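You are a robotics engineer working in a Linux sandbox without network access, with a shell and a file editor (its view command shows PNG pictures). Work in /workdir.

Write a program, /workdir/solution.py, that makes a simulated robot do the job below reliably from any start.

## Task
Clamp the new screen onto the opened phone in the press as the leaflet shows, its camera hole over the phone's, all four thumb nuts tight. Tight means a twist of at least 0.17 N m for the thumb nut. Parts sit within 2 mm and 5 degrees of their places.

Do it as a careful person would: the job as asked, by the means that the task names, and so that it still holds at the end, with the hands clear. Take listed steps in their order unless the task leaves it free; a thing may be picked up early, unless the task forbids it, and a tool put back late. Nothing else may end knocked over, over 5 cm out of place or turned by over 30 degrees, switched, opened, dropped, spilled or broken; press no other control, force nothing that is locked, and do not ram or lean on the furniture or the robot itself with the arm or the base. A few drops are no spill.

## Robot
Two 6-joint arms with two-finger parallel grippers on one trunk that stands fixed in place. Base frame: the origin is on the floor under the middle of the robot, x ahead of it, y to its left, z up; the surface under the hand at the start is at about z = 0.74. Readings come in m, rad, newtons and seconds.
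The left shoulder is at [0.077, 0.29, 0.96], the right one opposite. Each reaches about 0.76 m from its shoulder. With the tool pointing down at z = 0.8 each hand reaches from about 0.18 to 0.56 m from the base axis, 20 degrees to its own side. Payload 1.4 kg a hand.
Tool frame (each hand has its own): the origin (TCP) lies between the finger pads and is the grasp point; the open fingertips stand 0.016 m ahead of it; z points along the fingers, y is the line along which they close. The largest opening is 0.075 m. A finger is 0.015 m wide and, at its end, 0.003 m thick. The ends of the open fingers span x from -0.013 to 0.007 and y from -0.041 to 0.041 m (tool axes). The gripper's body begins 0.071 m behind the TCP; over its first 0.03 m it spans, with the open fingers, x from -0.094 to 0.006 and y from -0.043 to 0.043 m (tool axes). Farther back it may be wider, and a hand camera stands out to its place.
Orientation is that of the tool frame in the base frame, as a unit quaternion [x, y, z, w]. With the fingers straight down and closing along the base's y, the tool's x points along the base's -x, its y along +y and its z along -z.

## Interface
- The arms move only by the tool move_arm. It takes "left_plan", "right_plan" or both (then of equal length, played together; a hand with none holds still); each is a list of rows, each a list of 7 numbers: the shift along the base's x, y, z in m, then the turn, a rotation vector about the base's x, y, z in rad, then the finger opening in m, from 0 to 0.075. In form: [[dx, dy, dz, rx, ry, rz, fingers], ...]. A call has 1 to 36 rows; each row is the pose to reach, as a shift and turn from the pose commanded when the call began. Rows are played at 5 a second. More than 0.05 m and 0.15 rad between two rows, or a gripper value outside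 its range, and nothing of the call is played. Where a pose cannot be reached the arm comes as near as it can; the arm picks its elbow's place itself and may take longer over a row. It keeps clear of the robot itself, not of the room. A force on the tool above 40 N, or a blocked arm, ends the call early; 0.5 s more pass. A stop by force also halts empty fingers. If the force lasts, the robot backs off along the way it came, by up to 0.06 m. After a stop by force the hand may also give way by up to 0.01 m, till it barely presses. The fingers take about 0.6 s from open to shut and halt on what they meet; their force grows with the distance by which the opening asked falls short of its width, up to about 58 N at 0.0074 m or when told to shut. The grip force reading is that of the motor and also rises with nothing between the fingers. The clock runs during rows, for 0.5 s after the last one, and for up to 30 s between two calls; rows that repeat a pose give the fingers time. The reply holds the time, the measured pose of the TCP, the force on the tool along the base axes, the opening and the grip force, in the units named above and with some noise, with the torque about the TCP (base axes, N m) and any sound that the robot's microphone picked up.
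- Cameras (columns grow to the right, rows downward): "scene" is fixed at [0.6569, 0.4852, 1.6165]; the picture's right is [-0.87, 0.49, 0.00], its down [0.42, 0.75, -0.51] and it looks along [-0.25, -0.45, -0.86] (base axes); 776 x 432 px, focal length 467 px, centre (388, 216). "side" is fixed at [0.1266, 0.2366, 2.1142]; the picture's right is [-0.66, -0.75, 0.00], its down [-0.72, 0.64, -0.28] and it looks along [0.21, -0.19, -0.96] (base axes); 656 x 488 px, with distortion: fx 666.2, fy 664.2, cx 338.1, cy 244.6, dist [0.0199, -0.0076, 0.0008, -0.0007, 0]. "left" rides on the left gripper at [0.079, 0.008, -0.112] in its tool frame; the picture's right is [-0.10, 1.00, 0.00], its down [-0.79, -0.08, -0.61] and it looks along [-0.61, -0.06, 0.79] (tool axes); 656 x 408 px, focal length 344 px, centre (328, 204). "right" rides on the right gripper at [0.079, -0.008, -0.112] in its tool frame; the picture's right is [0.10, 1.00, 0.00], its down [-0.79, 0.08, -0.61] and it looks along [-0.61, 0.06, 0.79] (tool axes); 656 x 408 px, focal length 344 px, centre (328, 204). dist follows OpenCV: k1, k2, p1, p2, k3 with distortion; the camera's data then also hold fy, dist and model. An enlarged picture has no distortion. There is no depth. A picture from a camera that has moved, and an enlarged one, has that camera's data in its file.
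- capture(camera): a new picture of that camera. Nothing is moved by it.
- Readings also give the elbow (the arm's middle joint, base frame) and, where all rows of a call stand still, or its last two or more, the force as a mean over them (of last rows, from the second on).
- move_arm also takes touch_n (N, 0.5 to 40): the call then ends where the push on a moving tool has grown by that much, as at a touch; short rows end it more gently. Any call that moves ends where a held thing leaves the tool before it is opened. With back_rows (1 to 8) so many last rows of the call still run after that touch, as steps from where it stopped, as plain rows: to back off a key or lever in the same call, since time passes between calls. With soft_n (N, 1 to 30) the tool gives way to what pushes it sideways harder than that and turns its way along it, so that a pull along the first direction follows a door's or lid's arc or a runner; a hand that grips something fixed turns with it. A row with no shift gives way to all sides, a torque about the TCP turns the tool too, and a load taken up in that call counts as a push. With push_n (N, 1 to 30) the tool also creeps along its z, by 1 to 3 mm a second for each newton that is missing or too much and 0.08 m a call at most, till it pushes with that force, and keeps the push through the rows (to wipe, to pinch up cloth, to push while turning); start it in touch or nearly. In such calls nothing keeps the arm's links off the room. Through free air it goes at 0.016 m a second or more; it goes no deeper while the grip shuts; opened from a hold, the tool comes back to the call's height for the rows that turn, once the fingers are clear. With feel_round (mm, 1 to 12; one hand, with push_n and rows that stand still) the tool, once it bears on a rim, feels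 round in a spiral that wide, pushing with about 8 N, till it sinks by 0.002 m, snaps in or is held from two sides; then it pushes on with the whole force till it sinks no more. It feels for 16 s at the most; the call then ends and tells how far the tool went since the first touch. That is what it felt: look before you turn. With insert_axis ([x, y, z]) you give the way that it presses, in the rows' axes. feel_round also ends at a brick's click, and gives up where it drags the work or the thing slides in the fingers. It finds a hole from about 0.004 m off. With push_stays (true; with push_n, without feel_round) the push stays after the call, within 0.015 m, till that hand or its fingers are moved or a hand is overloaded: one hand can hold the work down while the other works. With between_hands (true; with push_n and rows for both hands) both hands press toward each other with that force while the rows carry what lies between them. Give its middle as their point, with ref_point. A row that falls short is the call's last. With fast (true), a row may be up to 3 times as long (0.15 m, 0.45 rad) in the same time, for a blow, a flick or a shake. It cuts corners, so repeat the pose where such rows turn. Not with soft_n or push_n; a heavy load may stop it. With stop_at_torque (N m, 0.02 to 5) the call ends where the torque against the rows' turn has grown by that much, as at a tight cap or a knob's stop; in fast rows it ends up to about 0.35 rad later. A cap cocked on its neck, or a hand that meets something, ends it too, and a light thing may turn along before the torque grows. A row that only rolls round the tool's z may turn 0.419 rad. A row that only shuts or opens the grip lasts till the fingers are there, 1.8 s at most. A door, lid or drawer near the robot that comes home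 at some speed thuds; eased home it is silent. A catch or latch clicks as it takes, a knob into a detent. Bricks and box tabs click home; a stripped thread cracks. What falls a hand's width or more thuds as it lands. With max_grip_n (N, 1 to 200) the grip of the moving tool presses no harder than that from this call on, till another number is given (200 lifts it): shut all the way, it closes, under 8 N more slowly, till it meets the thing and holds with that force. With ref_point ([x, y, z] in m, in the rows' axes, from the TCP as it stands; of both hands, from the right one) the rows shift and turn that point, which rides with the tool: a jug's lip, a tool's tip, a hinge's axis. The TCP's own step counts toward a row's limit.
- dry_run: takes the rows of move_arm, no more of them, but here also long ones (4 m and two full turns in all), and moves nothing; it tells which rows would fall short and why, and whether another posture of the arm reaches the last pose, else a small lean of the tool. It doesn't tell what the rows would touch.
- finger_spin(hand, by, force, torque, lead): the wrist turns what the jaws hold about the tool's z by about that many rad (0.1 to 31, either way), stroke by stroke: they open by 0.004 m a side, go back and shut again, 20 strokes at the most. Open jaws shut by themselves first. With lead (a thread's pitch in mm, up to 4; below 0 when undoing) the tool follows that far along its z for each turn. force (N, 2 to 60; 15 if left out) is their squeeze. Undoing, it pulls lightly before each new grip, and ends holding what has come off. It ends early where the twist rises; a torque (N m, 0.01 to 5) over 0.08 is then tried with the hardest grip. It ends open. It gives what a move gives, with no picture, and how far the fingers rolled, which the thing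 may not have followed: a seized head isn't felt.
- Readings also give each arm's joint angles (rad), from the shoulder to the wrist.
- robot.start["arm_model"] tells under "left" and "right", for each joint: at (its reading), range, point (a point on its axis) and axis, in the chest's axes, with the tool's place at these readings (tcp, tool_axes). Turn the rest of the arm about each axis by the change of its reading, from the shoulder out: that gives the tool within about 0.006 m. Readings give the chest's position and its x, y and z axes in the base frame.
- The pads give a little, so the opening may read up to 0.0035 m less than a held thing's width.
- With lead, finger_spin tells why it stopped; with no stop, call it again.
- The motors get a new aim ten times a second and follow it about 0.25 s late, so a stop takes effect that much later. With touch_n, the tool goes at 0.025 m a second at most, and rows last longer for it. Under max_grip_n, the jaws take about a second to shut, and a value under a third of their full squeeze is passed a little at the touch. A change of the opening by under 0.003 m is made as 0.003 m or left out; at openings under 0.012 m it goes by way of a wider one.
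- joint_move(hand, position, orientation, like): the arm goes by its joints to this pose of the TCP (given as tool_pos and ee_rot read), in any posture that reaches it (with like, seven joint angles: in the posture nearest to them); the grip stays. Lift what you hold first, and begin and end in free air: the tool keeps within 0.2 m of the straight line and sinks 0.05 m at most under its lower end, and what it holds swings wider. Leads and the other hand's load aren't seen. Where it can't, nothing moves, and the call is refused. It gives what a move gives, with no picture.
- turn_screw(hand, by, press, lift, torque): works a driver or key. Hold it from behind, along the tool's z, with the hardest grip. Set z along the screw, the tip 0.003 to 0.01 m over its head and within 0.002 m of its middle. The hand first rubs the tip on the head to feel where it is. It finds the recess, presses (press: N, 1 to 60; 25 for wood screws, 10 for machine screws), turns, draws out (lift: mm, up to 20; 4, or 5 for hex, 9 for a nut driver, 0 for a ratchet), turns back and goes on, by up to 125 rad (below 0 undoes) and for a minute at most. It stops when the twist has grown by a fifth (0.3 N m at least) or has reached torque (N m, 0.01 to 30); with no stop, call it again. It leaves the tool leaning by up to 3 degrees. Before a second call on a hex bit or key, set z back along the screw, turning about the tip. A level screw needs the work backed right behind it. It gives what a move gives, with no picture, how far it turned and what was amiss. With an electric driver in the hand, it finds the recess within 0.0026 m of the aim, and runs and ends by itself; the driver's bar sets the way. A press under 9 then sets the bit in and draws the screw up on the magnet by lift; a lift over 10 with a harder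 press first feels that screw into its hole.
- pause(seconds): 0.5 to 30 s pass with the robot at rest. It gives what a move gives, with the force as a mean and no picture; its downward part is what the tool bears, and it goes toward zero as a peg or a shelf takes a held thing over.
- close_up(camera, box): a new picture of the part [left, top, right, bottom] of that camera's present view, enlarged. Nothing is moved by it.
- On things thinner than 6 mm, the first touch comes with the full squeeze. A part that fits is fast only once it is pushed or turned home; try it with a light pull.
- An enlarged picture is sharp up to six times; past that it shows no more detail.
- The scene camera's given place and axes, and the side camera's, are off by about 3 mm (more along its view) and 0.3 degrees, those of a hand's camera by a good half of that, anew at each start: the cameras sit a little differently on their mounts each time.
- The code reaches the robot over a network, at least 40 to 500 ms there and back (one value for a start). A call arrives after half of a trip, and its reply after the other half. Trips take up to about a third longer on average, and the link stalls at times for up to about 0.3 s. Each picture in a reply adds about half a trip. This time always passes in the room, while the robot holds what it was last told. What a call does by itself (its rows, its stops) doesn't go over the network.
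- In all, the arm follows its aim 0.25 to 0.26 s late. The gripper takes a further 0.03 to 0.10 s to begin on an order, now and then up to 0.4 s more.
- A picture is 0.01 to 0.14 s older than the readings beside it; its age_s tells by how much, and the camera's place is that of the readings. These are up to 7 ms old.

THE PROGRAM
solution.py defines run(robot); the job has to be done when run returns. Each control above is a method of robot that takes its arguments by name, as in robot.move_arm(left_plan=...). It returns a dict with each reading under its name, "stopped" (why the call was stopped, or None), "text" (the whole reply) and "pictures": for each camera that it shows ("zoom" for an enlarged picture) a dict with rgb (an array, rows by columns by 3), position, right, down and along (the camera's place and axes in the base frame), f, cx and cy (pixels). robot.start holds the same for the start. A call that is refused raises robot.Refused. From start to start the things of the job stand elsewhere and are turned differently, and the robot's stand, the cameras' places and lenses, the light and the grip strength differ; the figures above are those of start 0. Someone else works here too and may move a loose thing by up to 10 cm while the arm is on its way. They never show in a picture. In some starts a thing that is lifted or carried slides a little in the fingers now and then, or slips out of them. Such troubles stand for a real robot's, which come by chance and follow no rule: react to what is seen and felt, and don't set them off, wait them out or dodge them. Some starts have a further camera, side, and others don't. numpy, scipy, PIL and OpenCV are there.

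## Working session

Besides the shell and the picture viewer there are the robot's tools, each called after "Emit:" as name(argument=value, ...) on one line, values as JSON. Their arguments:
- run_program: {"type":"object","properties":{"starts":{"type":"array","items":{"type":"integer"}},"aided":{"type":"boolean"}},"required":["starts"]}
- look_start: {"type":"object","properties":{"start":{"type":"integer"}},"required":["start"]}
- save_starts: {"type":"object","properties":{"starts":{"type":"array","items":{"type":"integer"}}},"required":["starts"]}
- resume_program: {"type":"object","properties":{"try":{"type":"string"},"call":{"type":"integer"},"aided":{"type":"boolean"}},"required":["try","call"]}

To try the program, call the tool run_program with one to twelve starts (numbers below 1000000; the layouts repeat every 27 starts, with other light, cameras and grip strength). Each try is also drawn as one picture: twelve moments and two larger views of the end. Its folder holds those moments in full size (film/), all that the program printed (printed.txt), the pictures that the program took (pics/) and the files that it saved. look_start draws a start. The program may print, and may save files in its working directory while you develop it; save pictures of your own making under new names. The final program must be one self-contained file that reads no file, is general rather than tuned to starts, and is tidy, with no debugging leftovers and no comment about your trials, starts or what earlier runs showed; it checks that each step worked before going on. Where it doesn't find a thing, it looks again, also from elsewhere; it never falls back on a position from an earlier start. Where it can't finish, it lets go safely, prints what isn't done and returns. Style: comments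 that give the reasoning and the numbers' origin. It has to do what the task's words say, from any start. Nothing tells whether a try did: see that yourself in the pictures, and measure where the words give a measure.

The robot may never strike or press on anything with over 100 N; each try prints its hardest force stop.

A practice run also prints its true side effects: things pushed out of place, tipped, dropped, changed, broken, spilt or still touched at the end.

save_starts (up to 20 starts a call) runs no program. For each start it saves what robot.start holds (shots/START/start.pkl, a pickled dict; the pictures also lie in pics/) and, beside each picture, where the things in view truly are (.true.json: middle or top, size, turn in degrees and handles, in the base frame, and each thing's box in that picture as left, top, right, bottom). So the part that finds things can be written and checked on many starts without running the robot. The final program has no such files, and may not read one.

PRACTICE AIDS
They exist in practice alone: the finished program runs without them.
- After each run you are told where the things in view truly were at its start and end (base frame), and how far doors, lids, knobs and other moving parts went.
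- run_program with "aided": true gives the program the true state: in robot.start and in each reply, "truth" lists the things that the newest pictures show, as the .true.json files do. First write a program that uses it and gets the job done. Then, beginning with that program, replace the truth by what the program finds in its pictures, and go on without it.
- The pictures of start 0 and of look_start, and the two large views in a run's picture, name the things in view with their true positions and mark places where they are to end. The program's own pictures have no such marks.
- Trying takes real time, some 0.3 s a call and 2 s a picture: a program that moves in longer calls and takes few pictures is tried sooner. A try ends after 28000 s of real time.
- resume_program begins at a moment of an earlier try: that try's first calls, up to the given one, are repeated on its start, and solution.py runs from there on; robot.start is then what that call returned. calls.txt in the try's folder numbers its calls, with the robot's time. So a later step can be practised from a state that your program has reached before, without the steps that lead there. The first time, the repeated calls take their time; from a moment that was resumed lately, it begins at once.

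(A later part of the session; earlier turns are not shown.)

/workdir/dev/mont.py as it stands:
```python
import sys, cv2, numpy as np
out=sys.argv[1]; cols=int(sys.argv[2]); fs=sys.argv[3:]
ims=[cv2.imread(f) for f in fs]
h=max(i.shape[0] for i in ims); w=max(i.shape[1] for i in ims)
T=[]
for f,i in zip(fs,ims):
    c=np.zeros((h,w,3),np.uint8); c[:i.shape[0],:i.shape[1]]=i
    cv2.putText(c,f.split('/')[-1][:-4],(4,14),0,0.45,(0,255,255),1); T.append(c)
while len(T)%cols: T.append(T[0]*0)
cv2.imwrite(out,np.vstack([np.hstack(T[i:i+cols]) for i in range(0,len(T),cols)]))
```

View /workdir/dev/m2.png

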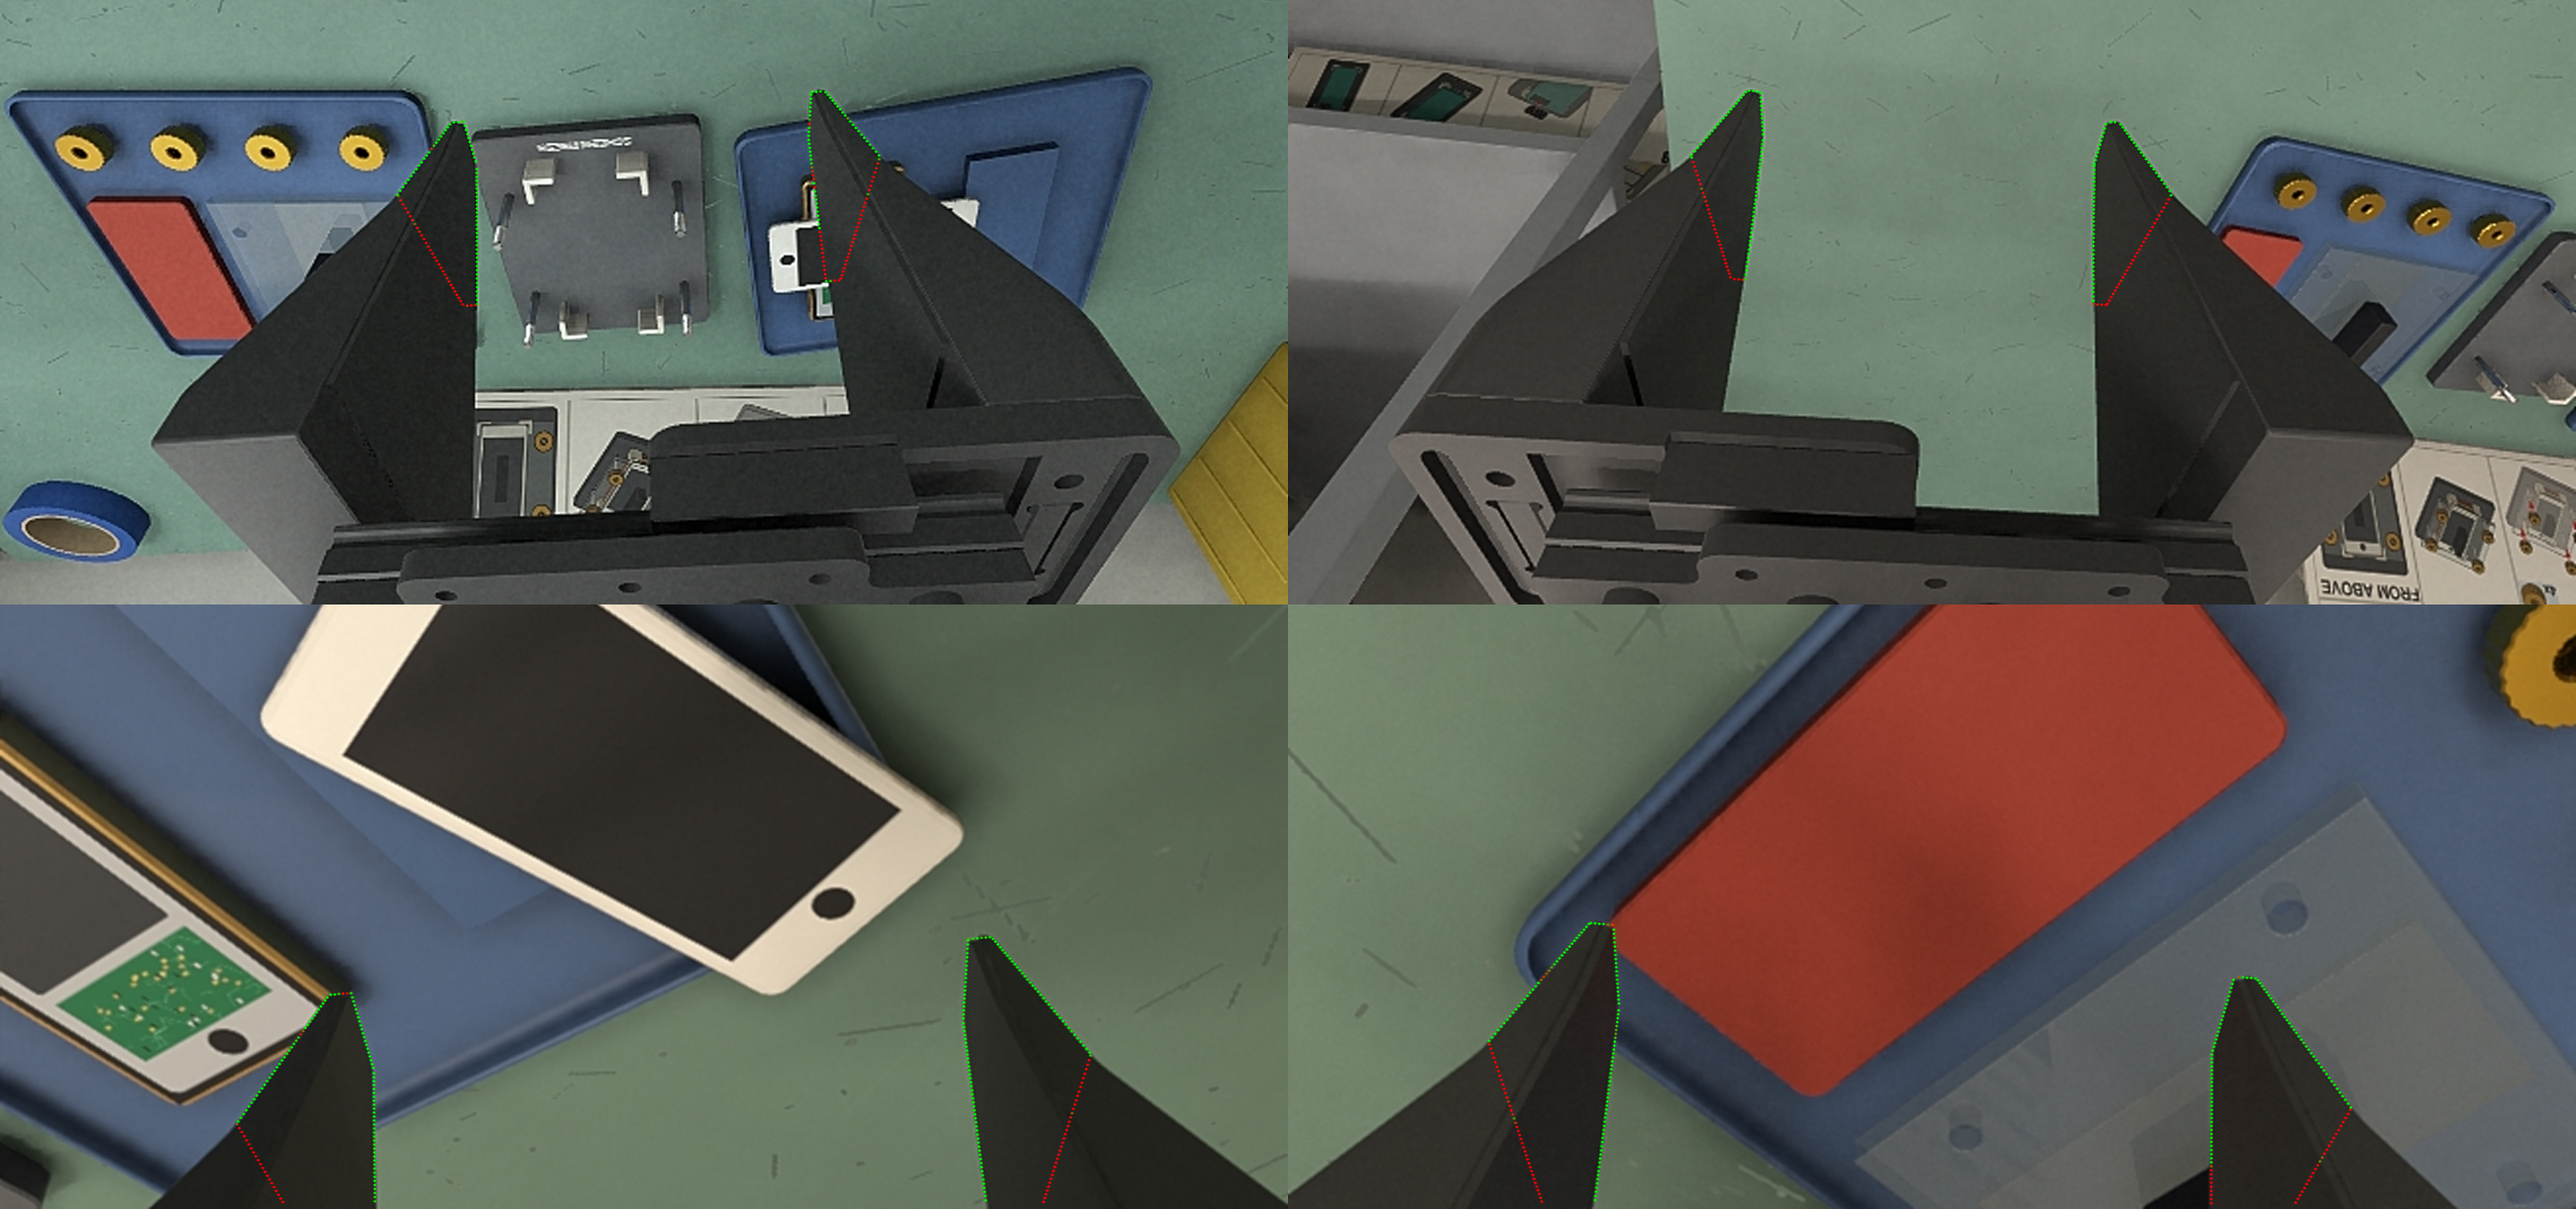

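```bash
mkdir -p /workdir/src; cd /workdir; cat > src/a_geometry.py <<'E'
"""Clamps a new screen onto an opened phone in the screen press.

The leaflet's order is: red pad, phone, screen, clear plate, four thumb nuts, with both camera holes at the
end of the bed that is away from the robot.

The arms are soft and their readings are off by millimetres and degrees, while the bed's guides leave half a
millimetre.  So nothing is done by dead reckoning: the outlines of small 3-D models are fitted to the pictures,
which tells where the fingers, the held part and the bed are relative to each other, and the arm is moved by
the difference.  Lengths are in metres, except in the models and where MM is written.
"""
import cv2
import numpy as np
from scipy.spatial import ConvexHull
from scipy.spatial.transform import Rotation

MM = 1e-3
DEG = np.pi / 180
TABLE = 0.74


class Trouble(Exception):
    """A step did not work out; the caller may look again and repeat it."""


# ---------------------------------------------------------------------------------------------------- poses

def turn(vector):
    return cv2.Rodrigues(np.array(vector, float))[0]


def unturn(matrix):
    return Rotation.from_matrix(matrix).as_rotvec()


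def wrap(angle, period=2 * np.pi):
    return (angle + period / 2) % period - period / 2


class Pose:
    """A place p and axes R.  Small changes are 6-vectors: a shift, then a turn about p, both in base axes."""

    def __init__(self, p=(0, 0, 0), R=None):
        self.p = np.array(p, float)
        self.R = np.eye(3) if R is None else R

    def __matmul__(self, other):
        return Pose(self.p + self.R @ other.p, self.R @ other.R)

    def __call__(self, points):
        return np.asarray(points) @ self.R.T + self.p

    def inv(self):
        return Pose(-self.R.T @ self.p, self.R.T)

    def moved(self, change):
        return Pose(self.p + change[:3], turn(change[3:]) @ self.R)

    def minus(self, other):
        return np.r_[self.p - other.p, unturn(self.R @ other.R.T)]

    def raised(self, height):
        return Pose(self.p + [0, 0, height], self.R)

    @property
    def yaw(self):
        return np.arctan2(self.R[1, 0], self.R[0, 0])

    @property
    def tilt(self):
        return np.arccos(np.clip(self.R[2, 2], -1, 1))


def flat(x, y, z, yaw=0.0):
    return Pose([x, y, z], turn([0, 0, yaw]))


def spread(shift, angle, axes=None):
    """Square root of a pose's covariance, from standard deviations in mm and degrees along the given axes."""
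    sizes = np.diag(np.r_[np.ones(3) * shift * MM, np.ones(3) * angle * DEG])
    return sizes if axes is None else np.kron(np.eye(2), axes) @ sizes

E
cat > src/b_models.py <<'E'

# --------------------------------------------------------------------------------------------------- models

# What tells the inside of a thing from what is around it: weights on the step in log R, G, B across its
# outline, divided by a typical step.  Steps in the logarithm do not depend on a camera's gain or colour cast.
CUES = {
    'red': np.array([1, -.5, -.5]) / .40,
    'light': np.array([1, 1, 1]) / .75,
    'dark': np.array([-1, -1, -1]) / .75,
    'gold': np.array([.6, .4, -1]) / .40,
    'green': np.array([-1, 1, 0]) / .30,
    'grey': np.array([.6, -1, .4]) / .10,       # against the green mat
    'blue': np.array([0, -1, 1]) / .25,
    'clear': np.array([1, .3, -.3]) / .12,      # the plate is a thin milky veil
    'any': None,                                # steel mirrors whatever is near
}


class Solid:
    """A convex solid.  With a cue its outline is looked for in pictures; if opaque it hides other outlines."""

    def __init__(self, points, cue=None, opaque=True, weight=1.0):
        self.points, self.opaque, self.weight = np.array(points) * MM, opaque, weight
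        self.cue = list(CUES).index(cue) if cue else None
        self.centre = self.points.mean(0)
        self.radius = np.linalg.norm(self.points - self.centre, axis=1).max()
        hull = ConvexHull(self.points)
        self.planes = np.unique(hull.equations.round(7), axis=0)
        edges = [(np.delete(hull.simplices[i], k), hull.equations[[i, j]])
                 for i, others in enumerate(hull.neighbors) for k, j in enumerate(others)
                 if i < j and hull.equations[i, :3] @ hull.equations[j, :3] < 1 - 1e-7]
        self.edges = self.points[np.array([ends for ends, _ in edges])]
        self.edge_faces = np.array([faces for _, faces in edges])

    def distance(self, points):
        """How far points lie outside the solid (a little too small near its edges)."""
        return (points @ self.planes[:, :3].T + self.planes[:, 3]).max(1)

    def entry(self, origin, rays):
        """How far along each ray it enters the solid; infinite where it misses."""
        slope = rays @ self.planes[:, :3].T
        with np.errstate(divide='ignore', invalid='ignore'):
            t = -(self.planes[:, :3] @ origin + self.planes[:, 3]) / slope
        enter = np.where(slope < 0, t, -np.inf).max(1)
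        leave = np.where(slope > 0, t, np.inf).min(1)
        return np.where((enter < leave) & (leave > 0), enter, np.inf)


def slab(length, width, low, high, corner=0.0, bevel=0.0, at=(0, 0), **looks):
    """A box with rounded corners and bevelled rims."""
    arc = np.linspace(0, 1, 7 if corner > 2 else 3) if corner else np.array([.5])
    levels = [(low, bevel), (low + bevel, 0), (high - bevel, 0), (high, bevel)] if bevel else [(low, 0), (high, 0)]
    points = []
    for z, inset in levels:
        r = max(corner - inset, 0.01)
        for k, (sx, sy) in enumerate([(1, 1), (-1, 1), (-1, -1), (1, -1)]):
            points += [[at[0] + sx * (length / 2 - inset - r) + r * np.cos(a),
                        at[1] + sy * (width / 2 - inset - r) + r * np.sin(a), z] for a in np.pi / 2 * (k + arc)]
    return Solid(points, **looks)


def disc(diameter, low, high, bevel=0.0, **more):
    return slab(diameter + .01, diameter + .01, low, high, diameter / 2, bevel, **more)


def patch(length, width, z, **more):
    return slab(length, width, z, z + .05, opaque=False, **more)


def spot(diameter, z, **more):
    return disc(diameter, z, z + .05, opaque=False, **more)


def tray(length, width):
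    """The blue outline, the floor, and the four sides of the rim."""
    rims = [slab(length - 14, 5, 0, 11, at=(0, s * (width / 2 - 2.5))) for s in (1, -1)]
    rims += [slab(5, width - 14, 0, 11, at=(s * (length / 2 - 2.5), 0)) for s in (1, -1)]
    return [slab(length, width, 0, 11, 11, 1, cue='blue', opaque=False, weight=.5), slab(length - 8, width - 8, 0, 4)] + rims


# Sizes in mm, as measured in enlarged pictures.  Each model has its origin in the middle of its underside and
# x along its length, toward the camera hole where it has one.
CORNERS = [(1, 1), (-1, -1), (1, -1), (-1, 1)]
STUDS = [(42 * sx, 50 * sy) for sx, sy in CORNERS]       # in crosswise order
MODELS = {
    'bed': [slab(166, 132, 2, 14, 7, 1, cue='grey')]
    + [disc(5.7, 14, 45, at=at, cue='any') for at in STUDS]
    + [disc(5.85, 45, 58, .6, at=at, cue='any') for at in STUDS]
    + [slab(16.8, 4, 14, 33.8, .9, .6, at=(59.0 * sx, 32.4 * sy), cue='light') for sx, sy in CORNERS]
    + [slab(4, 16.8, 14, 33.8, .9, .6, at=(65.4 * sx, 26.0 * sy), cue='light') for sx, sy in CORNERS],
    'pad': [slab(125.7, 59.6, 0, 8, 4.8, .5, cue='red')],
    'phone': [slab(125.6, 59, 0, 9, 4.5, .7, cue='gold', weight=.4),
              patch(116.1, 50.6, 9, corner=3, cue='light'),
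              patch(58.5, 42.3, 9, at=(-12.2, 0), cue='dark'),
              patch(24.3, 42.3, 9, at=(33, 0), cue='green'),
              patch(8.5, 22.2, 9, at=(-50.6, 0), cue='red'),
              spot(8.9, 9, at=(51.5, 0), cue='dark')],
    'screen': [slab(125.9, 59.9, 0, 3, 5, .4, cue='light'),
               patch(93.7, 51.4, 3, at=(-.7, 0), cue='dark'),
               spot(8.9, 3, at=(52.6, 0), cue='dark')],
    'plate': [slab(51.7, 13.7, 12, 36, 1.2, .8, cue='dark'),
              patch(131.7, 123.8, 11.8, cue='clear'),
              patch(118, 54, 4, cue='clear', weight=.3)]
    + [spot(7.6, 11.8, at=at, cue='any') for at in STUDS],
    'nut': [disc(23.6, 4.4, 15, .4, cue='gold'), spot(8, 15, cue='dark')],
    'parts tray': tray(220, 226),
    'phone tray': tray(200, 226) + [slab(116, 50, 4, 11, at=(0, 45), cue='any', weight=.3)],
}

E
cat > src/c_vision.py <<'E'

# --------------------------------------------------------------------------------------------------- vision

class Body:
    """Solids with a pose.  If `doubt` is given, fit() may move it that far from `prior`."""

    def __init__(self, solids, pose, doubt=None):
        self.solids = solids
        self.expect(pose, doubt)

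    def expect(self, pose, doubt=None):
        self.pose, self.prior, self.doubt = pose, pose, doubt


class Rider:
    """Solids that move with another body, as the fingers do with the hand."""
    doubt = None

    def __init__(self, solids, carrier, offset=Pose()):
        self.solids, self.carrier, self.offset = solids, carrier, offset

    @property
    def pose(self):
        return self.carrier.pose @ self.offset


def given_pose(picture):
    """The camera's pose as the robot tells it; the axes come rounded and are made square again."""
    u, _, vt = np.linalg.svd(np.array([picture['right'], picture['down'], picture['along']], float).T)
    return Pose(picture['position'], u @ vt)


class View:
    """A picture from a camera that sits at `lens` on the body `mount`."""

    def __init__(self, picture, mount, lens=Pose()):
        self.rgb = np.ascontiguousarray(picture['rgb'], np.float32)
        self.size = np.array(self.rgb.shape[1::-1])
        self.f = float(picture['f'])
        self.centre = np.array([picture['cx'], picture['cy']]) - .5       # pixel k covers k to k + 1
        self.mount, self.lens = mount, lens

    @property
    def pose(self):
        return self.mount.pose @ self.lens

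    def project(self, points):
        local = self.pose.inv()(points)
        depth = np.maximum(local[..., 2], 1e-3)
        return local[..., :2] / depth[..., None] * self.f + self.centre, depth

    def rays(self, pixels):
        xy = (np.asarray(pixels) - self.centre) / self.f
        return np.concatenate([xy, np.ones_like(xy[..., :1])], -1) @ self.pose.R.T

    def slopes(self, points, directions, pivot):
        """How far the points' pixels move along `directions` for a small change of pose about `pivot`."""
        pixels, depth = self.project(points)
        slope = np.c_[directions * self.f, ((self.centre - pixels) * directions).sum(1)] / depth[:, None]
        slope = slope @ self.pose.R.T
        return np.c_[slope, np.cross(points - pivot, slope)]

    def levelled(self, low, high, z, pixel):
        """The picture as if the camera looked straight down: there a thing looks the same wherever it lies."""
        eye = self.pose.p
        f = (eye[2] - z) / pixel
        size = np.ceil((np.array(high) - low) / pixel).astype(int)
        picture = {'rgb': np.zeros((size[1], size[0], 3)), 'f': f,
                   'cx': (eye[0] - low[0]) / pixel, 'cy': (high[1] - eye[1]) / pixel}
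        level = View(picture, Body([], Pose(eye, np.diag([1., -1, -1]))))
        source, depth = self.project(eye + level.rays(np.dstack(np.meshgrid(*map(np.arange, size)))))
        blur = max(0.4 * pixel * self.f / (np.median(depth) * (eye[2] - z)), 0.1)
        level.rgb = cv2.remap(cv2.GaussianBlur(self.rgb, (0, 0), blur), source.astype(np.float32), None,
                              cv2.INTER_LINEAR, borderMode=cv2.BORDER_REPLICATE)
        return level


class Outline:
    """Points on the outlines of some bodies that a view should show, with their outward normals."""

    def __init__(self, view, bodies, hiding=(), spacing=4.0):
        self.view, self.bodies = view, bodies
        self.keep(np.concatenate([self.trace(b, s, spacing) for b, body in enumerate(bodies)
                                  for s, solid in enumerate(body.solids) if solid.cue is not None]))
        pixels, depth = view.project(self.points())
        self.keep(self.table[(depth > .02) & (pixels > 2).all(1) & (pixels < view.size - 3).all(1)])
        self.keep(self.table[self.unhidden(list(bodies) + list(hiding))])

    def keep(self, table):
        self.table, self.local, self.weight = table, table[:, :3], table[:, 5]
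        self.normal = table[:, 3:5] / np.maximum(np.linalg.norm(table[:, 3:5], axis=1, keepdims=True), 1e-12)
        self.body, self.solid, self.cue = table[:, 6:9].T.astype(int)

    def trace(self, b, s, spacing):
        """A solid's outline consists of the edges between a face turned toward the camera and one turned away."""
        pose, solid, eye = self.bodies[b].pose, self.bodies[b].solids[s], self.view.pose
        origin = pose.inv()(eye.p)
        front = solid.edge_faces[..., :3] @ origin + solid.edge_faces[..., 3] > 0
        first, second = (solid.edges[front[:, 0] != front[:, 1]] - origin).transpose(1, 0, 2)
        normal = np.cross(first, second)
        normal *= -np.sign(normal @ (solid.centre - origin))[:, None]
        seen_length = np.arctan2(np.linalg.norm(normal, axis=1), (first * second).sum(1)) * self.view.f
        run = np.r_[0, np.cumsum(seen_length)]
        along = np.arange(min(spacing, run[-1]) / 2, run[-1], spacing)
        k = np.searchsorted(run, along, side='right') - 1
        points = origin + first[k] + ((along - run[k]) / seen_length[k])[:, None] * (second - first)[k]
        return np.c_[points, normal[k] @ pose.R.T @ eye.R[:, :2], np.tile([solid.weight, b, s, solid.cue], (len(k), 1))]

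    def unhidden(self, bodies):
        """False for points behind or within 3 px of something nearer, or in front of something of the same colour."""
        eye = self.view.pose.p
        pixels, depth = self.view.project(self.points())
        rays = [self.view.rays(pixels + aside * self.normal) for aside in (.3, 3)]
        unit = rays[0] / np.linalg.norm(rays[0], axis=1, keepdims=True)
        shown = np.ones(len(depth), bool)
        for b, body in enumerate(bodies):
            pose = body.pose
            origin, own = pose.inv()(eye), self.body == b
            # A ray 3 px beside a point may meet the face that the point lies on somewhat earlier.
            limit = depth - .7 * MM - 12 * depth / self.view.f * own
            for s, solid in enumerate(body.solids):
                if not solid.opaque:
                    continue
                toward = pose(solid.centre) - eye
                near = shown & (toward @ toward - (unit @ toward) ** 2 < (1.2 * solid.radius) ** 2)
                near &= ~(own & (self.solid == s))
                if near.any():
                    entry = np.minimum(*(solid.entry(origin, ray[near] @ pose.R) for ray in rays))
                    shown[near] = (entry >= limit[near]) & ~((self.cue[near] == solid.cue) & np.isfinite(entry))
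        return shown

    def points(self):
        points = np.zeros_like(self.local)
        for b, body in enumerate(self.bodies):
            points[self.body == b] = body.pose(self.local[self.body == b])
        return points

    def scan(self, reach):
        """Notes the colour steps within `reach` px across the outline: where they are and how well they suit."""
        self.start = self.view.project(self.points())[0]
        steps = np.arange(-reach, reach + 1)
        self.place = self.score = np.zeros((len(self.start), len(steps)))
        if not len(self.start):
            return
        lines = self.start[:, None] + np.arange(-reach - 2, reach + 3)[:, None] * self.normal[:, None]
        tangent = self.normal[:, None, ::-1] * [1, -1]
        colour = np.mean([cv2.remap(self.view.rgb, (lines + k * tangent).astype(np.float32), None, cv2.INTER_LINEAR,
                                    borderMode=cv2.BORDER_REPLICATE) for k in (-1.3, 0, 1.3)], 0)

        def at(values, offset):
            return values[:, 2 + offset:2 + offset + len(steps)]

        log = np.log(colour + 12)           # the offset keeps the grain in black from counting as steps
        step = (at(log, -1) + at(log, -2) - at(log, 1) - at(log, 2)) / 2
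        score = np.linalg.norm(step, axis=2) / .35
        for k, cue in enumerate(CUES.values()):
            if cue is not None:
                score[self.cue == k] = step[self.cue == k] @ cue
        before, here, after = (np.linalg.norm(at(colour, k + 1) - at(colour, k - 1), axis=2) for k in (-1, 0, 1))
        peak = (here >= before) & (here > after) & (here > 4)
        self.place = steps + peak * .5 * (before - after) / np.minimum(before - 2 * here + after, -1e-6)
        self.score = peak * np.tanh(np.maximum(score, 0))

    def match(self, width):
        """Each point's distance to its likeliest edge, and the trust in that edge (0 to 1)."""
        pixels = self.view.project(self.points())[0]
        gap = self.place - ((pixels - self.start) * self.normal).sum(1)[:, None]
        trust = self.score / (1 + (gap / width) ** 2) ** 2
        best = np.arange(len(gap)), trust.argmax(1)
        return gap[best], trust[best]


def support(outlines, bodies, width=2.0):
    """The share of the bodies' outlines that has a suitable edge; a few points alone count for little."""
    found = total = 0
    for outline in outlines:
        chosen = np.array([body in bodies for body in outline.bodies])[outline.body]
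        found += outline.weight[chosen] @ outline.match(width)[1][chosen]
        total += outline.weight[chosen].sum()
    return found / (total + 6)


def fit(views, bodies, hiding=(), widths=(6, 3, 1.5), spacing=4.0):
    """Moves the doubtful bodies and cameras till the outlines lie on the pictures' edges (Gauss-Newton).

    Each of `widths` is one round, in which edges much farther off than that many pixels are ignored."""
    free = [body for body in dict.fromkeys(list(bodies) + [view.mount for view in views]) if body.doubt is not None]
    slots = {body: slice(6 * i, 6 * i + 6) for i, body in enumerate(free)}
    for width in widths:
        outlines = [Outline(view, bodies, hiding, spacing) for view in views]
        for outline in outlines:
            outline.scan(int(2.5 * width) + 2)
        for _ in range(5 if free else 0):
            normal, pull = np.zeros((6 * len(free),) * 2), np.zeros(6 * len(free))
            for body, slot in slots.items():
                normal[slot, slot] = np.linalg.inv(body.doubt @ body.doubt.T)
                pull[slot] = normal[slot, slot] @ body.prior.minus(body.pose)
            for outline in outlines:
                view, points = outline.view, outline.points()
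                gap, trust = outline.match(width)
                slopes = np.zeros((len(gap), len(pull)))
                for b, body in enumerate(bodies):
                    if body in slots:
                        own = outline.body == b
                        slopes[own, slots[body]] = view.slopes(points[own], outline.normal[own], body.pose.p)
                if view.mount in slots:
                    slopes[:, slots[view.mount]] = -view.slopes(points, outline.normal, view.mount.pose.p)
                weighted = slopes.T * (trust * outline.weight / (width ** 2 + 1))
                normal += weighted @ slopes
                pull += weighted @ gap
            covariance = np.linalg.inv(normal)
            for body, slot in slots.items():
                body.pose, body.covariance = body.pose.moved(covariance[slot] @ pull), covariance[slot, slot]
    return outlines


class EdgeMaps(dict):
    """For each cue and each of 16 directions: how much every pixel of a shrunk view looks like such an edge."""

    def __init__(self, view, scale, border):
        small = cv2.resize(view.rgb, None, fx=scale, fy=scale, interpolation=cv2.INTER_AREA)
        self.log, self.scale, self.border = np.log(cv2.GaussianBlur(small, (0, 0), .6) + 12), scale, border

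    def __missing__(self, key):
        cue = list(CUES.values())[key[0]]
        channel = self.log @ np.float32(CUES['light'] if cue is None else cue)
        gx, gy = cv2.Sobel(channel, -1, 1, 0), cv2.Sobel(channel, -1, 0, 1)
        size = np.hypot(gx, gy) + 1e-6
        strength = np.tanh(size / 3.5)          # Sobel gives about 3.5 for a soft step of 1
        for k, angle in enumerate(np.float32(np.arange(16) * np.pi / 8)):
            facing = -(gx * np.cos(angle) + gy * np.sin(angle)) / size
            like = strength * np.square(np.square(facing if cue is None else np.maximum(facing, 0)))
            like = cv2.blur(cv2.dilate(like, np.ones((2, 2))), (2, 2), anchor=(0, 0))
            self[key[0], k] = np.pad(like, self.border)
        return self[key]

    def votes(self, outline, pixels, reach):
        """The outline's mean likeness when drawn at `pixels`, for every shift up to `reach` (x, y)."""
        rx, ry = reach
        total = np.zeros((2 * ry + 1, 2 * rx + 1), np.float32)
        places = np.rint((pixels + .5) * self.scale - .5).astype(int) + self.border
        bins = np.rint(np.arctan2(outline.normal[:, 1], outline.normal[:, 0]) / (np.pi / 8)).astype(int) % 16
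        for (x, y), k, cue, weight in zip(places, bins, outline.cue, outline.weight):
            part = self[cue, k][max(y - ry, 0):y + ry + 1, max(x - rx, 0):x + rx + 1]
            if part.shape == total.shape:
                cv2.scaleAdd(part, weight, total, total)
        return total / outline.weight.sum()


def seek(view, mover, bodies, hiding=(), scale=.5, draws=200):
    """Finds `mover`, which is the one body or else the view's mount, from farther off than fit() can.

    Poses drawn from its doubt are slid over the shrunk picture, and the best few are fitted."""
    outline = Outline(view, bodies, hiding)
    if len(outline.table) < 8:
        return
    outline.keep(outline.table[::len(outline.table) // 130 + 1])
    home, shapes, shifts = view.project(outline.points())[0], [], []
    for draw in np.random.default_rng(0).normal(size=(draws, 6)) * np.linspace(0, 1.4, draws)[:, None] ** .5:
        mover.pose = mover.prior.moved(mover.doubt @ draw)
        pixels = view.project(outline.points())[0]
        shifts.append((pixels - home).mean(0))
        shapes.append(pixels - shifts[-1])
    reach = np.clip(np.ceil(3 * np.std(shifts, 0) * scale).astype(int) + 2, 3, 40)
    maps, guesses = EdgeMaps(view, scale, 2 * reach.max()), []
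    for pixels in shapes:
        _, best, _, where = cv2.minMaxLoc(maps.votes(outline, pixels, reach))
        guesses.append((best, pixels + (where - reach) / scale))
    tried, results, movable = [], [], list(dict.fromkeys([mover] + list(bodies)))
    for _, targets in sorted(guesses, key=lambda guess: -guess[0])[:draws // 4]:
        if len(tried) < 5 and all(np.abs(targets - other).mean() * scale > 1.2 for other in tried):
            tried.append(targets)
            for body in movable:
                body.pose = body.prior
            drag(mover, outline, targets)
            fitted = fit([view], bodies, hiding, (2 / scale, 1 / scale), 3 / scale)
            results.append((support(fitted, bodies, 1 / scale), [body.pose for body in movable]))
    for body, pose in zip(movable, max(results, key=lambda result: result[0])[1]):
        body.pose = pose


def drag(mover, outline, targets):
    """Gives `mover` the likeliest pose that brings the outline's points near the target pixels."""
    view, stiffness = outline.view, np.linalg.inv(mover.doubt @ mover.doubt.T)
    for _ in range(3):
        points = outline.points()
        slopes = np.vstack([view.slopes(points, np.tile(axis, (len(points), 1)), mover.pose.p) for axis in np.eye(2)])
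        slopes *= -1 if mover is view.mount else 1
        gaps = (targets - view.project(points)[0]).T.ravel()
        weighted = slopes.T * 10 / len(points)
        pull = weighted @ gaps + stiffness @ mover.prior.minus(mover.pose)
        mover.pose = mover.pose.moved(np.linalg.solve(weighted @ slopes + stiffness, pull))


def sweep(view, solids, low, high, z, period, count, pixel=2 * MM):
    """The likeliest poses of a thing that lies flat at height z between the corners `low` and `high`.

    It looks the same after a turn by `period`."""
    size = max(np.linalg.norm(solid.points[:, :2], axis=1).max() for solid in solids)
    middle, reach = (np.array(low) + high) / 2, np.ceil((np.array(high) - low) / 2 / pixel).astype(int)
    level = view.levelled(np.array(low) - 1.3 * size, np.array(high) + 1.3 * size, z + 8 * MM, pixel)
    maps, found = EdgeMaps(level, 1, 4), []
    for yaw in np.arange(0, period + 1e-9, 2.5 * pixel / size):       # the far corner moves 2.5 px a step
        outline = Outline(level, [Body(solids, flat(*middle, z, yaw))], spacing=np.clip(size / pixel / 10, 1, 5))
        votes = maps.votes(outline, level.project(outline.points())[0], reach)
        for _ in range(count if period == 0 else 2):
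            _, best, _, where = cv2.minMaxLoc(votes)
            found.append((best, flat(*middle + (where - reach) * [pixel, -pixel], z, yaw)))
            cv2.circle(votes, where, int(12 * MM / pixel), 0, -1)
    poses = []
    for _, pose in sorted(found, key=lambda entry: -entry[0]):
        if len(poses) < count and all(np.linalg.norm(pose.p - other.p) > 8 * MM
                                      or abs(wrap(pose.yaw - other.yaw, period + 1e-9)) > 12 * DEG for other in poses):
            poses.append(pose)
    return poses

E
cat > dev/tools.py <<'E'
import json,pickle,time,glob
np.set_printoptions(precision=2,suppress=True,linewidth=200)
def draw(outlines, scale=1, width=2):
    T = []
    for o in outlines:
        im = cv2.resize(o.view.rgb[..., ::-1].astype(np.uint8), None, fx=scale, fy=scale, interpolation=cv2.INTER_CUBIC)
        gap, like = o.match(width); px=o.view.project(o.points())[0]
        for p, l in zip(px, like):
            cv2.circle(im, tuple(int(v) for v in np.round(((p + .5) * scale - .5) * 16)), 12, (0, int(255 * min(1, 1.5 * l)), int(255 * max(0, 1 - 1.5 * l))), -1, cv2.LINE_AA, 4)
        T.append(im)
    return T
def grid(T, cols=2, out='/workdir/dev/m.png'):
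    h, w = max(t.shape[0] for t in T), max(t.shape[1] for t in T)
    T = [cv2.copyMakeBorder(t, 0, h - t.shape[0], 0, w - t.shape[1], cv2.BORDER_CONSTANT) for t in T]
    while len(T) % cols: T.append(T[0] * 0)
    cv2.imwrite(out, np.vstack([np.hstack(T[i:i + cols]) for i in range(0, len(T), cols)]))
def load(path):
    d = json.load(open(path[:-4] + '.json')); d['rgb'] = cv2.imread(path)[..., ::-1]; return d
NAMES={'bed':'press bed','pad':'press pad','plate':'press plate','phone':'opened phone','screen':'rimmed','nut':'nut'}
def true_poses(T,kind):
    out=[]
    for t in T:
        k=[k for k,n in NAMES.items() if n in t['name']]
        if 'tray' in t['name']: k=['parts tray' if t['size'][1]>.21 else 'phone tray']
        if k==[kind]:
            p=flat(*t['centre'][:2],t['foot_top_z'][0],(t['yaw']+90)*DEG); p.true_tilt=t['tilt']; p.top=t['foot_top_z'][1]
            if all(np.linalg.norm(p.p-o.p)>.01 for o in out): out.append(p)
    return out
def all_truth(s):
    T=[]
    for f in glob.glob(f'/workdir/shots/{s}/pics/*.true.json'): T+=json.load(open(f))['things']
    return T
E
cat > dev/lib.py <<'E'
import glob as _g
for _f in sorted(_g.glob('/workdir/src/[a-z]_*.py'))+['/workdir/dev/tools.py']: exec(compile(open(_f).read(),_f,'exec'))
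E
cat > dev/t6.py <<'E'
exec(open('/workdir/dev/lib.py').read())
import sys
PER={'bed':np.pi,'pad':np.pi,'plate':np.pi,'phone':2*np.pi,'screen':2*np.pi,'nut':0,'parts tray':np.pi/2,'phone tray':np.pi}
Z={'bed':.74,'pad':.744,'plate':.744,'phone':.744,'screen':.753,'nut':.744,'parts tray':.74,'phone tray':.74}
for s in list(range(0,20,2))+list(range(28,47,2)):
    st=pickle.load(open(f'shots/{s}/start.pkl','rb')); T=all_truth(s); pic=st['pictures']['scene']
    v=View(pic,Body([],given_pose(pic))); out=[]; t0=time.time()
    for k in PER:
        P=sweep(v,MODELS[k],(.25,-.5),(.70,.5),Z[k],PER[k],8 if k=='nut' else 4)
        r=[]
        for tp in true_poses(T,k):
            ok=[i for i,p in enumerate(P) if np.linalg.norm((p.p-tp.p)[:2])<.016 and (k=='nut' or abs(wrap(p.yaw-tp.yaw,min(PER[k],np.pi)))<.12)]
            r.append(str(ok[0]) if ok else 'X')
        out.append(k[:6]+':'+''.join(sorted(r)))
    print(s,' '.join(out),'%.1fs'%(time.time()-t0),flush=True)
E
python3 dev/t6.py
```

```text
0 bed:0 pad:0 plate:0 phone:0 screen:0 nut:0123 parts :0 phone :0 3.0s
2 bed:0 pad:0 plate:0 phone:0 screen:0 nut:0123 parts :0 phone :0 2.4s
4 bed:0 pad:0 plate:0 phone:0 screen:0 nut:0123 parts :0 phone :0 2.8s
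6 bed:0 pad:0 plate:0 phone:0 screen:0 nut:0123 parts : phone :0 2.6s
8 bed:0 pad:0 plate:0 phone:0 screen:0 nut:0123 parts :0 phone :0 3.0s
10 bed:0 pad:0 plate:0 phone:0 screen:0 nut:0123 parts :0 phone :0 2.5s
12 bed:0 pad:0 plate:0 phone:X screen:0 nut:0123 parts :0 phone :X 2.5s
14 bed:X pad:X plate:X phone:0 screen:0 nut:XXXX parts :0 phone :0 2.9s
16 bed:3 pad:0 plate:0 phone:2 screen:X nut:0123 parts :0 phone :X 2.5s
18 bed:0 pad:0 plate:0 phone:0 screen:0 nut:0123 parts : phone :0 3.2s
28 bed:0 pad:0 plate:0 phone:0 screen:0 nut:0124 parts :0 phone :0 2.8s
30 bed:0 pad:0 plate:0 phone:0 screen:0 nut:0123 parts :0 phone :0 2.8s
32 bed:0 pad:0 plate:0 phone:0 screen:0 nut:0123 parts : phone :0 2.3s
34 bed:0 pad:0 plate:0 phone:0 screen:0 nut:0123 parts :0 phone :0 2.7s
36 bed:0 pad:0 plate:0 phone:0 screen:0 nut:0123 parts :2 phone :0 2.9s
38 bed:0 pad:0 plate:0 phone:0 screen:0 nut:0123 parts :0 phone :0 2.7s
40 bed:0 pad:0 plate:0 phone:0 screen:0 nut:0123 parts : phone :0 3.0s
42 bed:0 pad:0 plate:0 phone:0 screen:0 nut:0123 parts :0 phone :0 3.0s
44 bed:0 pad:0 plate:0 phone:0 screen:0 nut:0123 parts :0 phone :0 2.9s
46 bed:0 pad:0 plate:0 phone:0 screen:0 nut:0123 parts :0 phone :X 2.7s
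```

```bash
cd /workdir; python3 dev/mont.py dev/m.png 2 shots/{12,14,16,46}/pics/000_scene.png
```

```text
(no output)
```

View /workdir/dev/m.png

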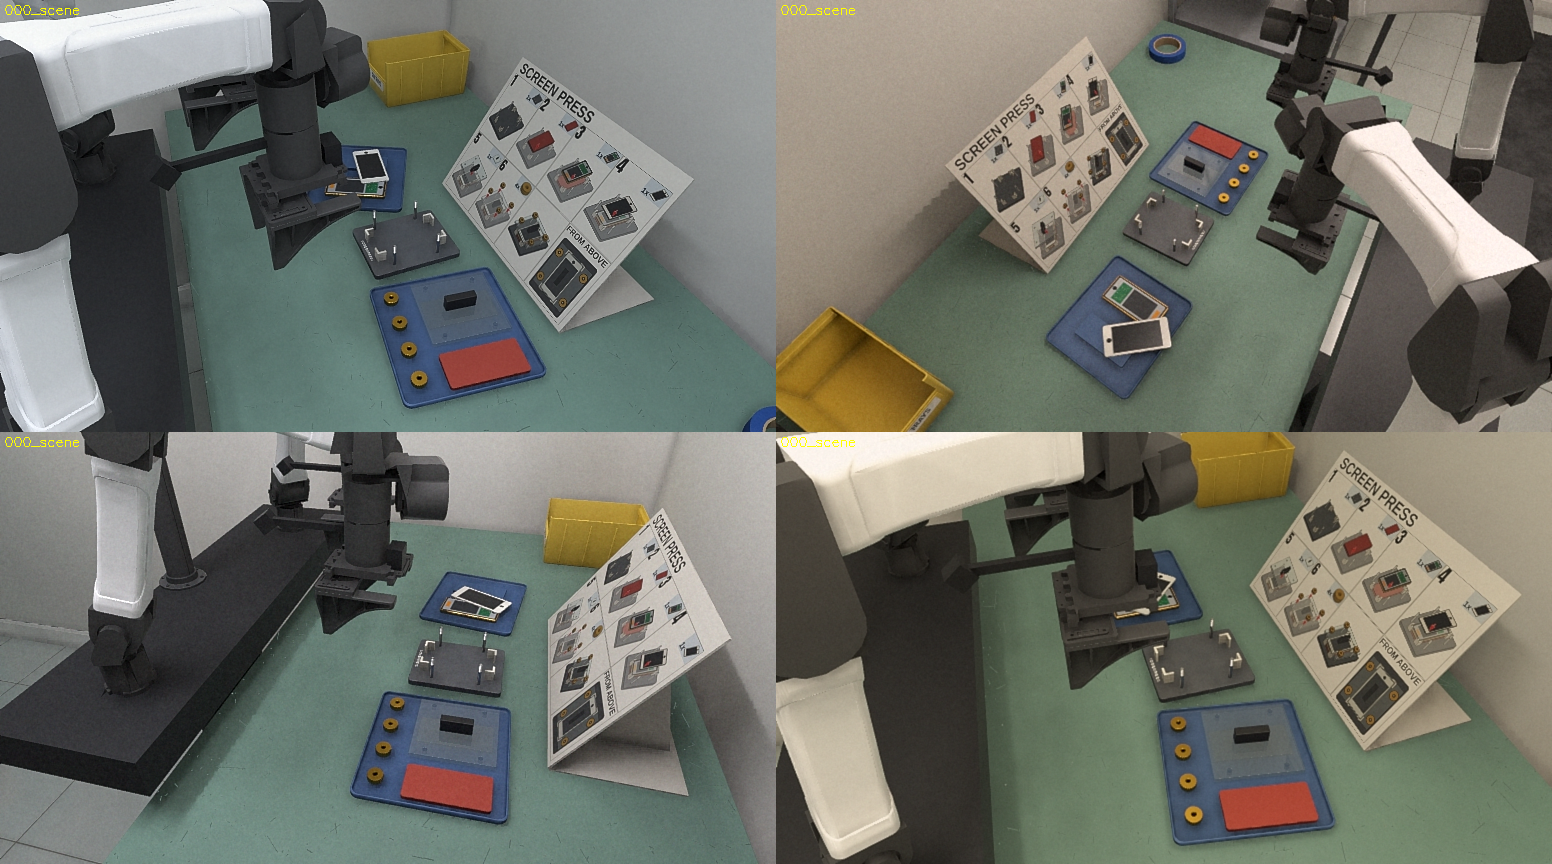

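```bash
cd /workdir; cat > dev/t7.py <<'E'
exec(open('/workdir/dev/lib.py').read())
PER={'bed':np.pi,'pad':np.pi,'screen':2*np.pi}
Z={'bed':.74,'pad':.744,'screen':.753}
for s in list(range(0,20))+list(range(27,47,3)):
    st=pickle.load(open(f'shots/{s}/start.pkl','rb')); T=all_truth(s); pic=st['pictures']['scene']
    v=View(pic,Body([],given_pose(pic))); out=[]
    for k in PER:
        P=sweep(v,MODELS[k],(.25,-.5),(.70,.5),Z[k],PER[k],4)
        out.append(str(((P[0].p-true_poses(T,k)[0].p)[:2]*1000).round()))
    print(s,' '.join(out),pic['position'],end=' | ' if s%2==0 else '\n')
E
python3 dev/t7.py
```

```text
0 [ 1. -6.] [ 4. -4.] [ 1. -2.] [0.66 0.49 1.62] | 1 [-7. -2.] [-6.  0.] [-5.  0.] [0.7  0.37 1.6 ]
2 [-1.  0.] [-2.  6.] [-3. -9.] [ 0.46 -0.8   1.34] | 3 [-1.  4.] [-2.  8.] [ 37. -27.] [ 0.23 -0.78  1.32]
4 [-5. 12.] [-5.  8.] [-7.  9.] [ 0.3  -0.63  1.62] | 5 [-7. -8.] [ -9. -10.] [-7. -6.] [0.85 0.48 1.54]
6 [ 5. -6.] [ 0. -5.] [ 2. -8.] [ 0.31 -0.84  1.45] | 7 [-5.  0.] [-7.  1.] [-7.  2.] [0.31 0.42 1.59]
8 [7. 2.] [3. 0.] [ 4. -3.] [ 0.15 -0.53  1.65] | 9 [9. 0.] [5. 4.] [ 4. -1.] [0.25 0.51 1.56]
10 [-3.  2.] [-4.  4.] [-2.  3.] [ 0.75 -0.7   1.44] | 11 [-5. -8.] [-6. -1.] [-9. -7.] [ 0.28 -0.73  1.38]
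12 [ 1. 14.] [-3. 10.] [-3. 14.] [ 0.26 -0.62  1.43] | 13 [5. 4.] [2. 4.] [2. 0.] [ 0.34 -0.62  1.67]
14 [  3. -16.] [ -3. -18.] [  0. -12.] [0.3  0.46 1.6 ] | 15 [-1.  4.] [1. 6.] [-2.  1.] [ 0.47 -0.68  1.36]
16 [ 1. 18.] [ 0. 14.] [-1. 20.] [ 0.56 -0.75  1.32] | 17 [ 5. 14.] [ 3. 11.] [ 2. 11.] [ 0.17 -0.58  1.65]
18 [1. 0.] [0. 2.] [-1.  1.] [0.34 0.39 1.58] | 19 [9. 0.] [10.  3.] [9. 0.] [0.7  0.58 1.47]
27 [-1.  4.] [0. 2.] [-1. -2.] [ 0.49 -0.7   1.58]
30 [7. 0.] [4. 2.] [ 7. -1.] [ 0.49 -0.56  1.6 ] | 33 [-1. -4.] [-2. -5.] [-2. -6.] [ 0.81 -0.49  1.52]
36 [-5. -6.] [-11.  -2.] [-8. -5.] [0.23 0.51 1.55] | 39 [-3.  6.] [-5.  2.] [-7.  4.] [ 0.6  -0.74  1.58]
42 [3. 0.] [1. 2.] [ 2. -5.] [ 0.45 -0.53  1.55] | 45 [-1.  8.] [-4. 12.] [-5. 11.] [ 0.15 -0.66  1.65]
```

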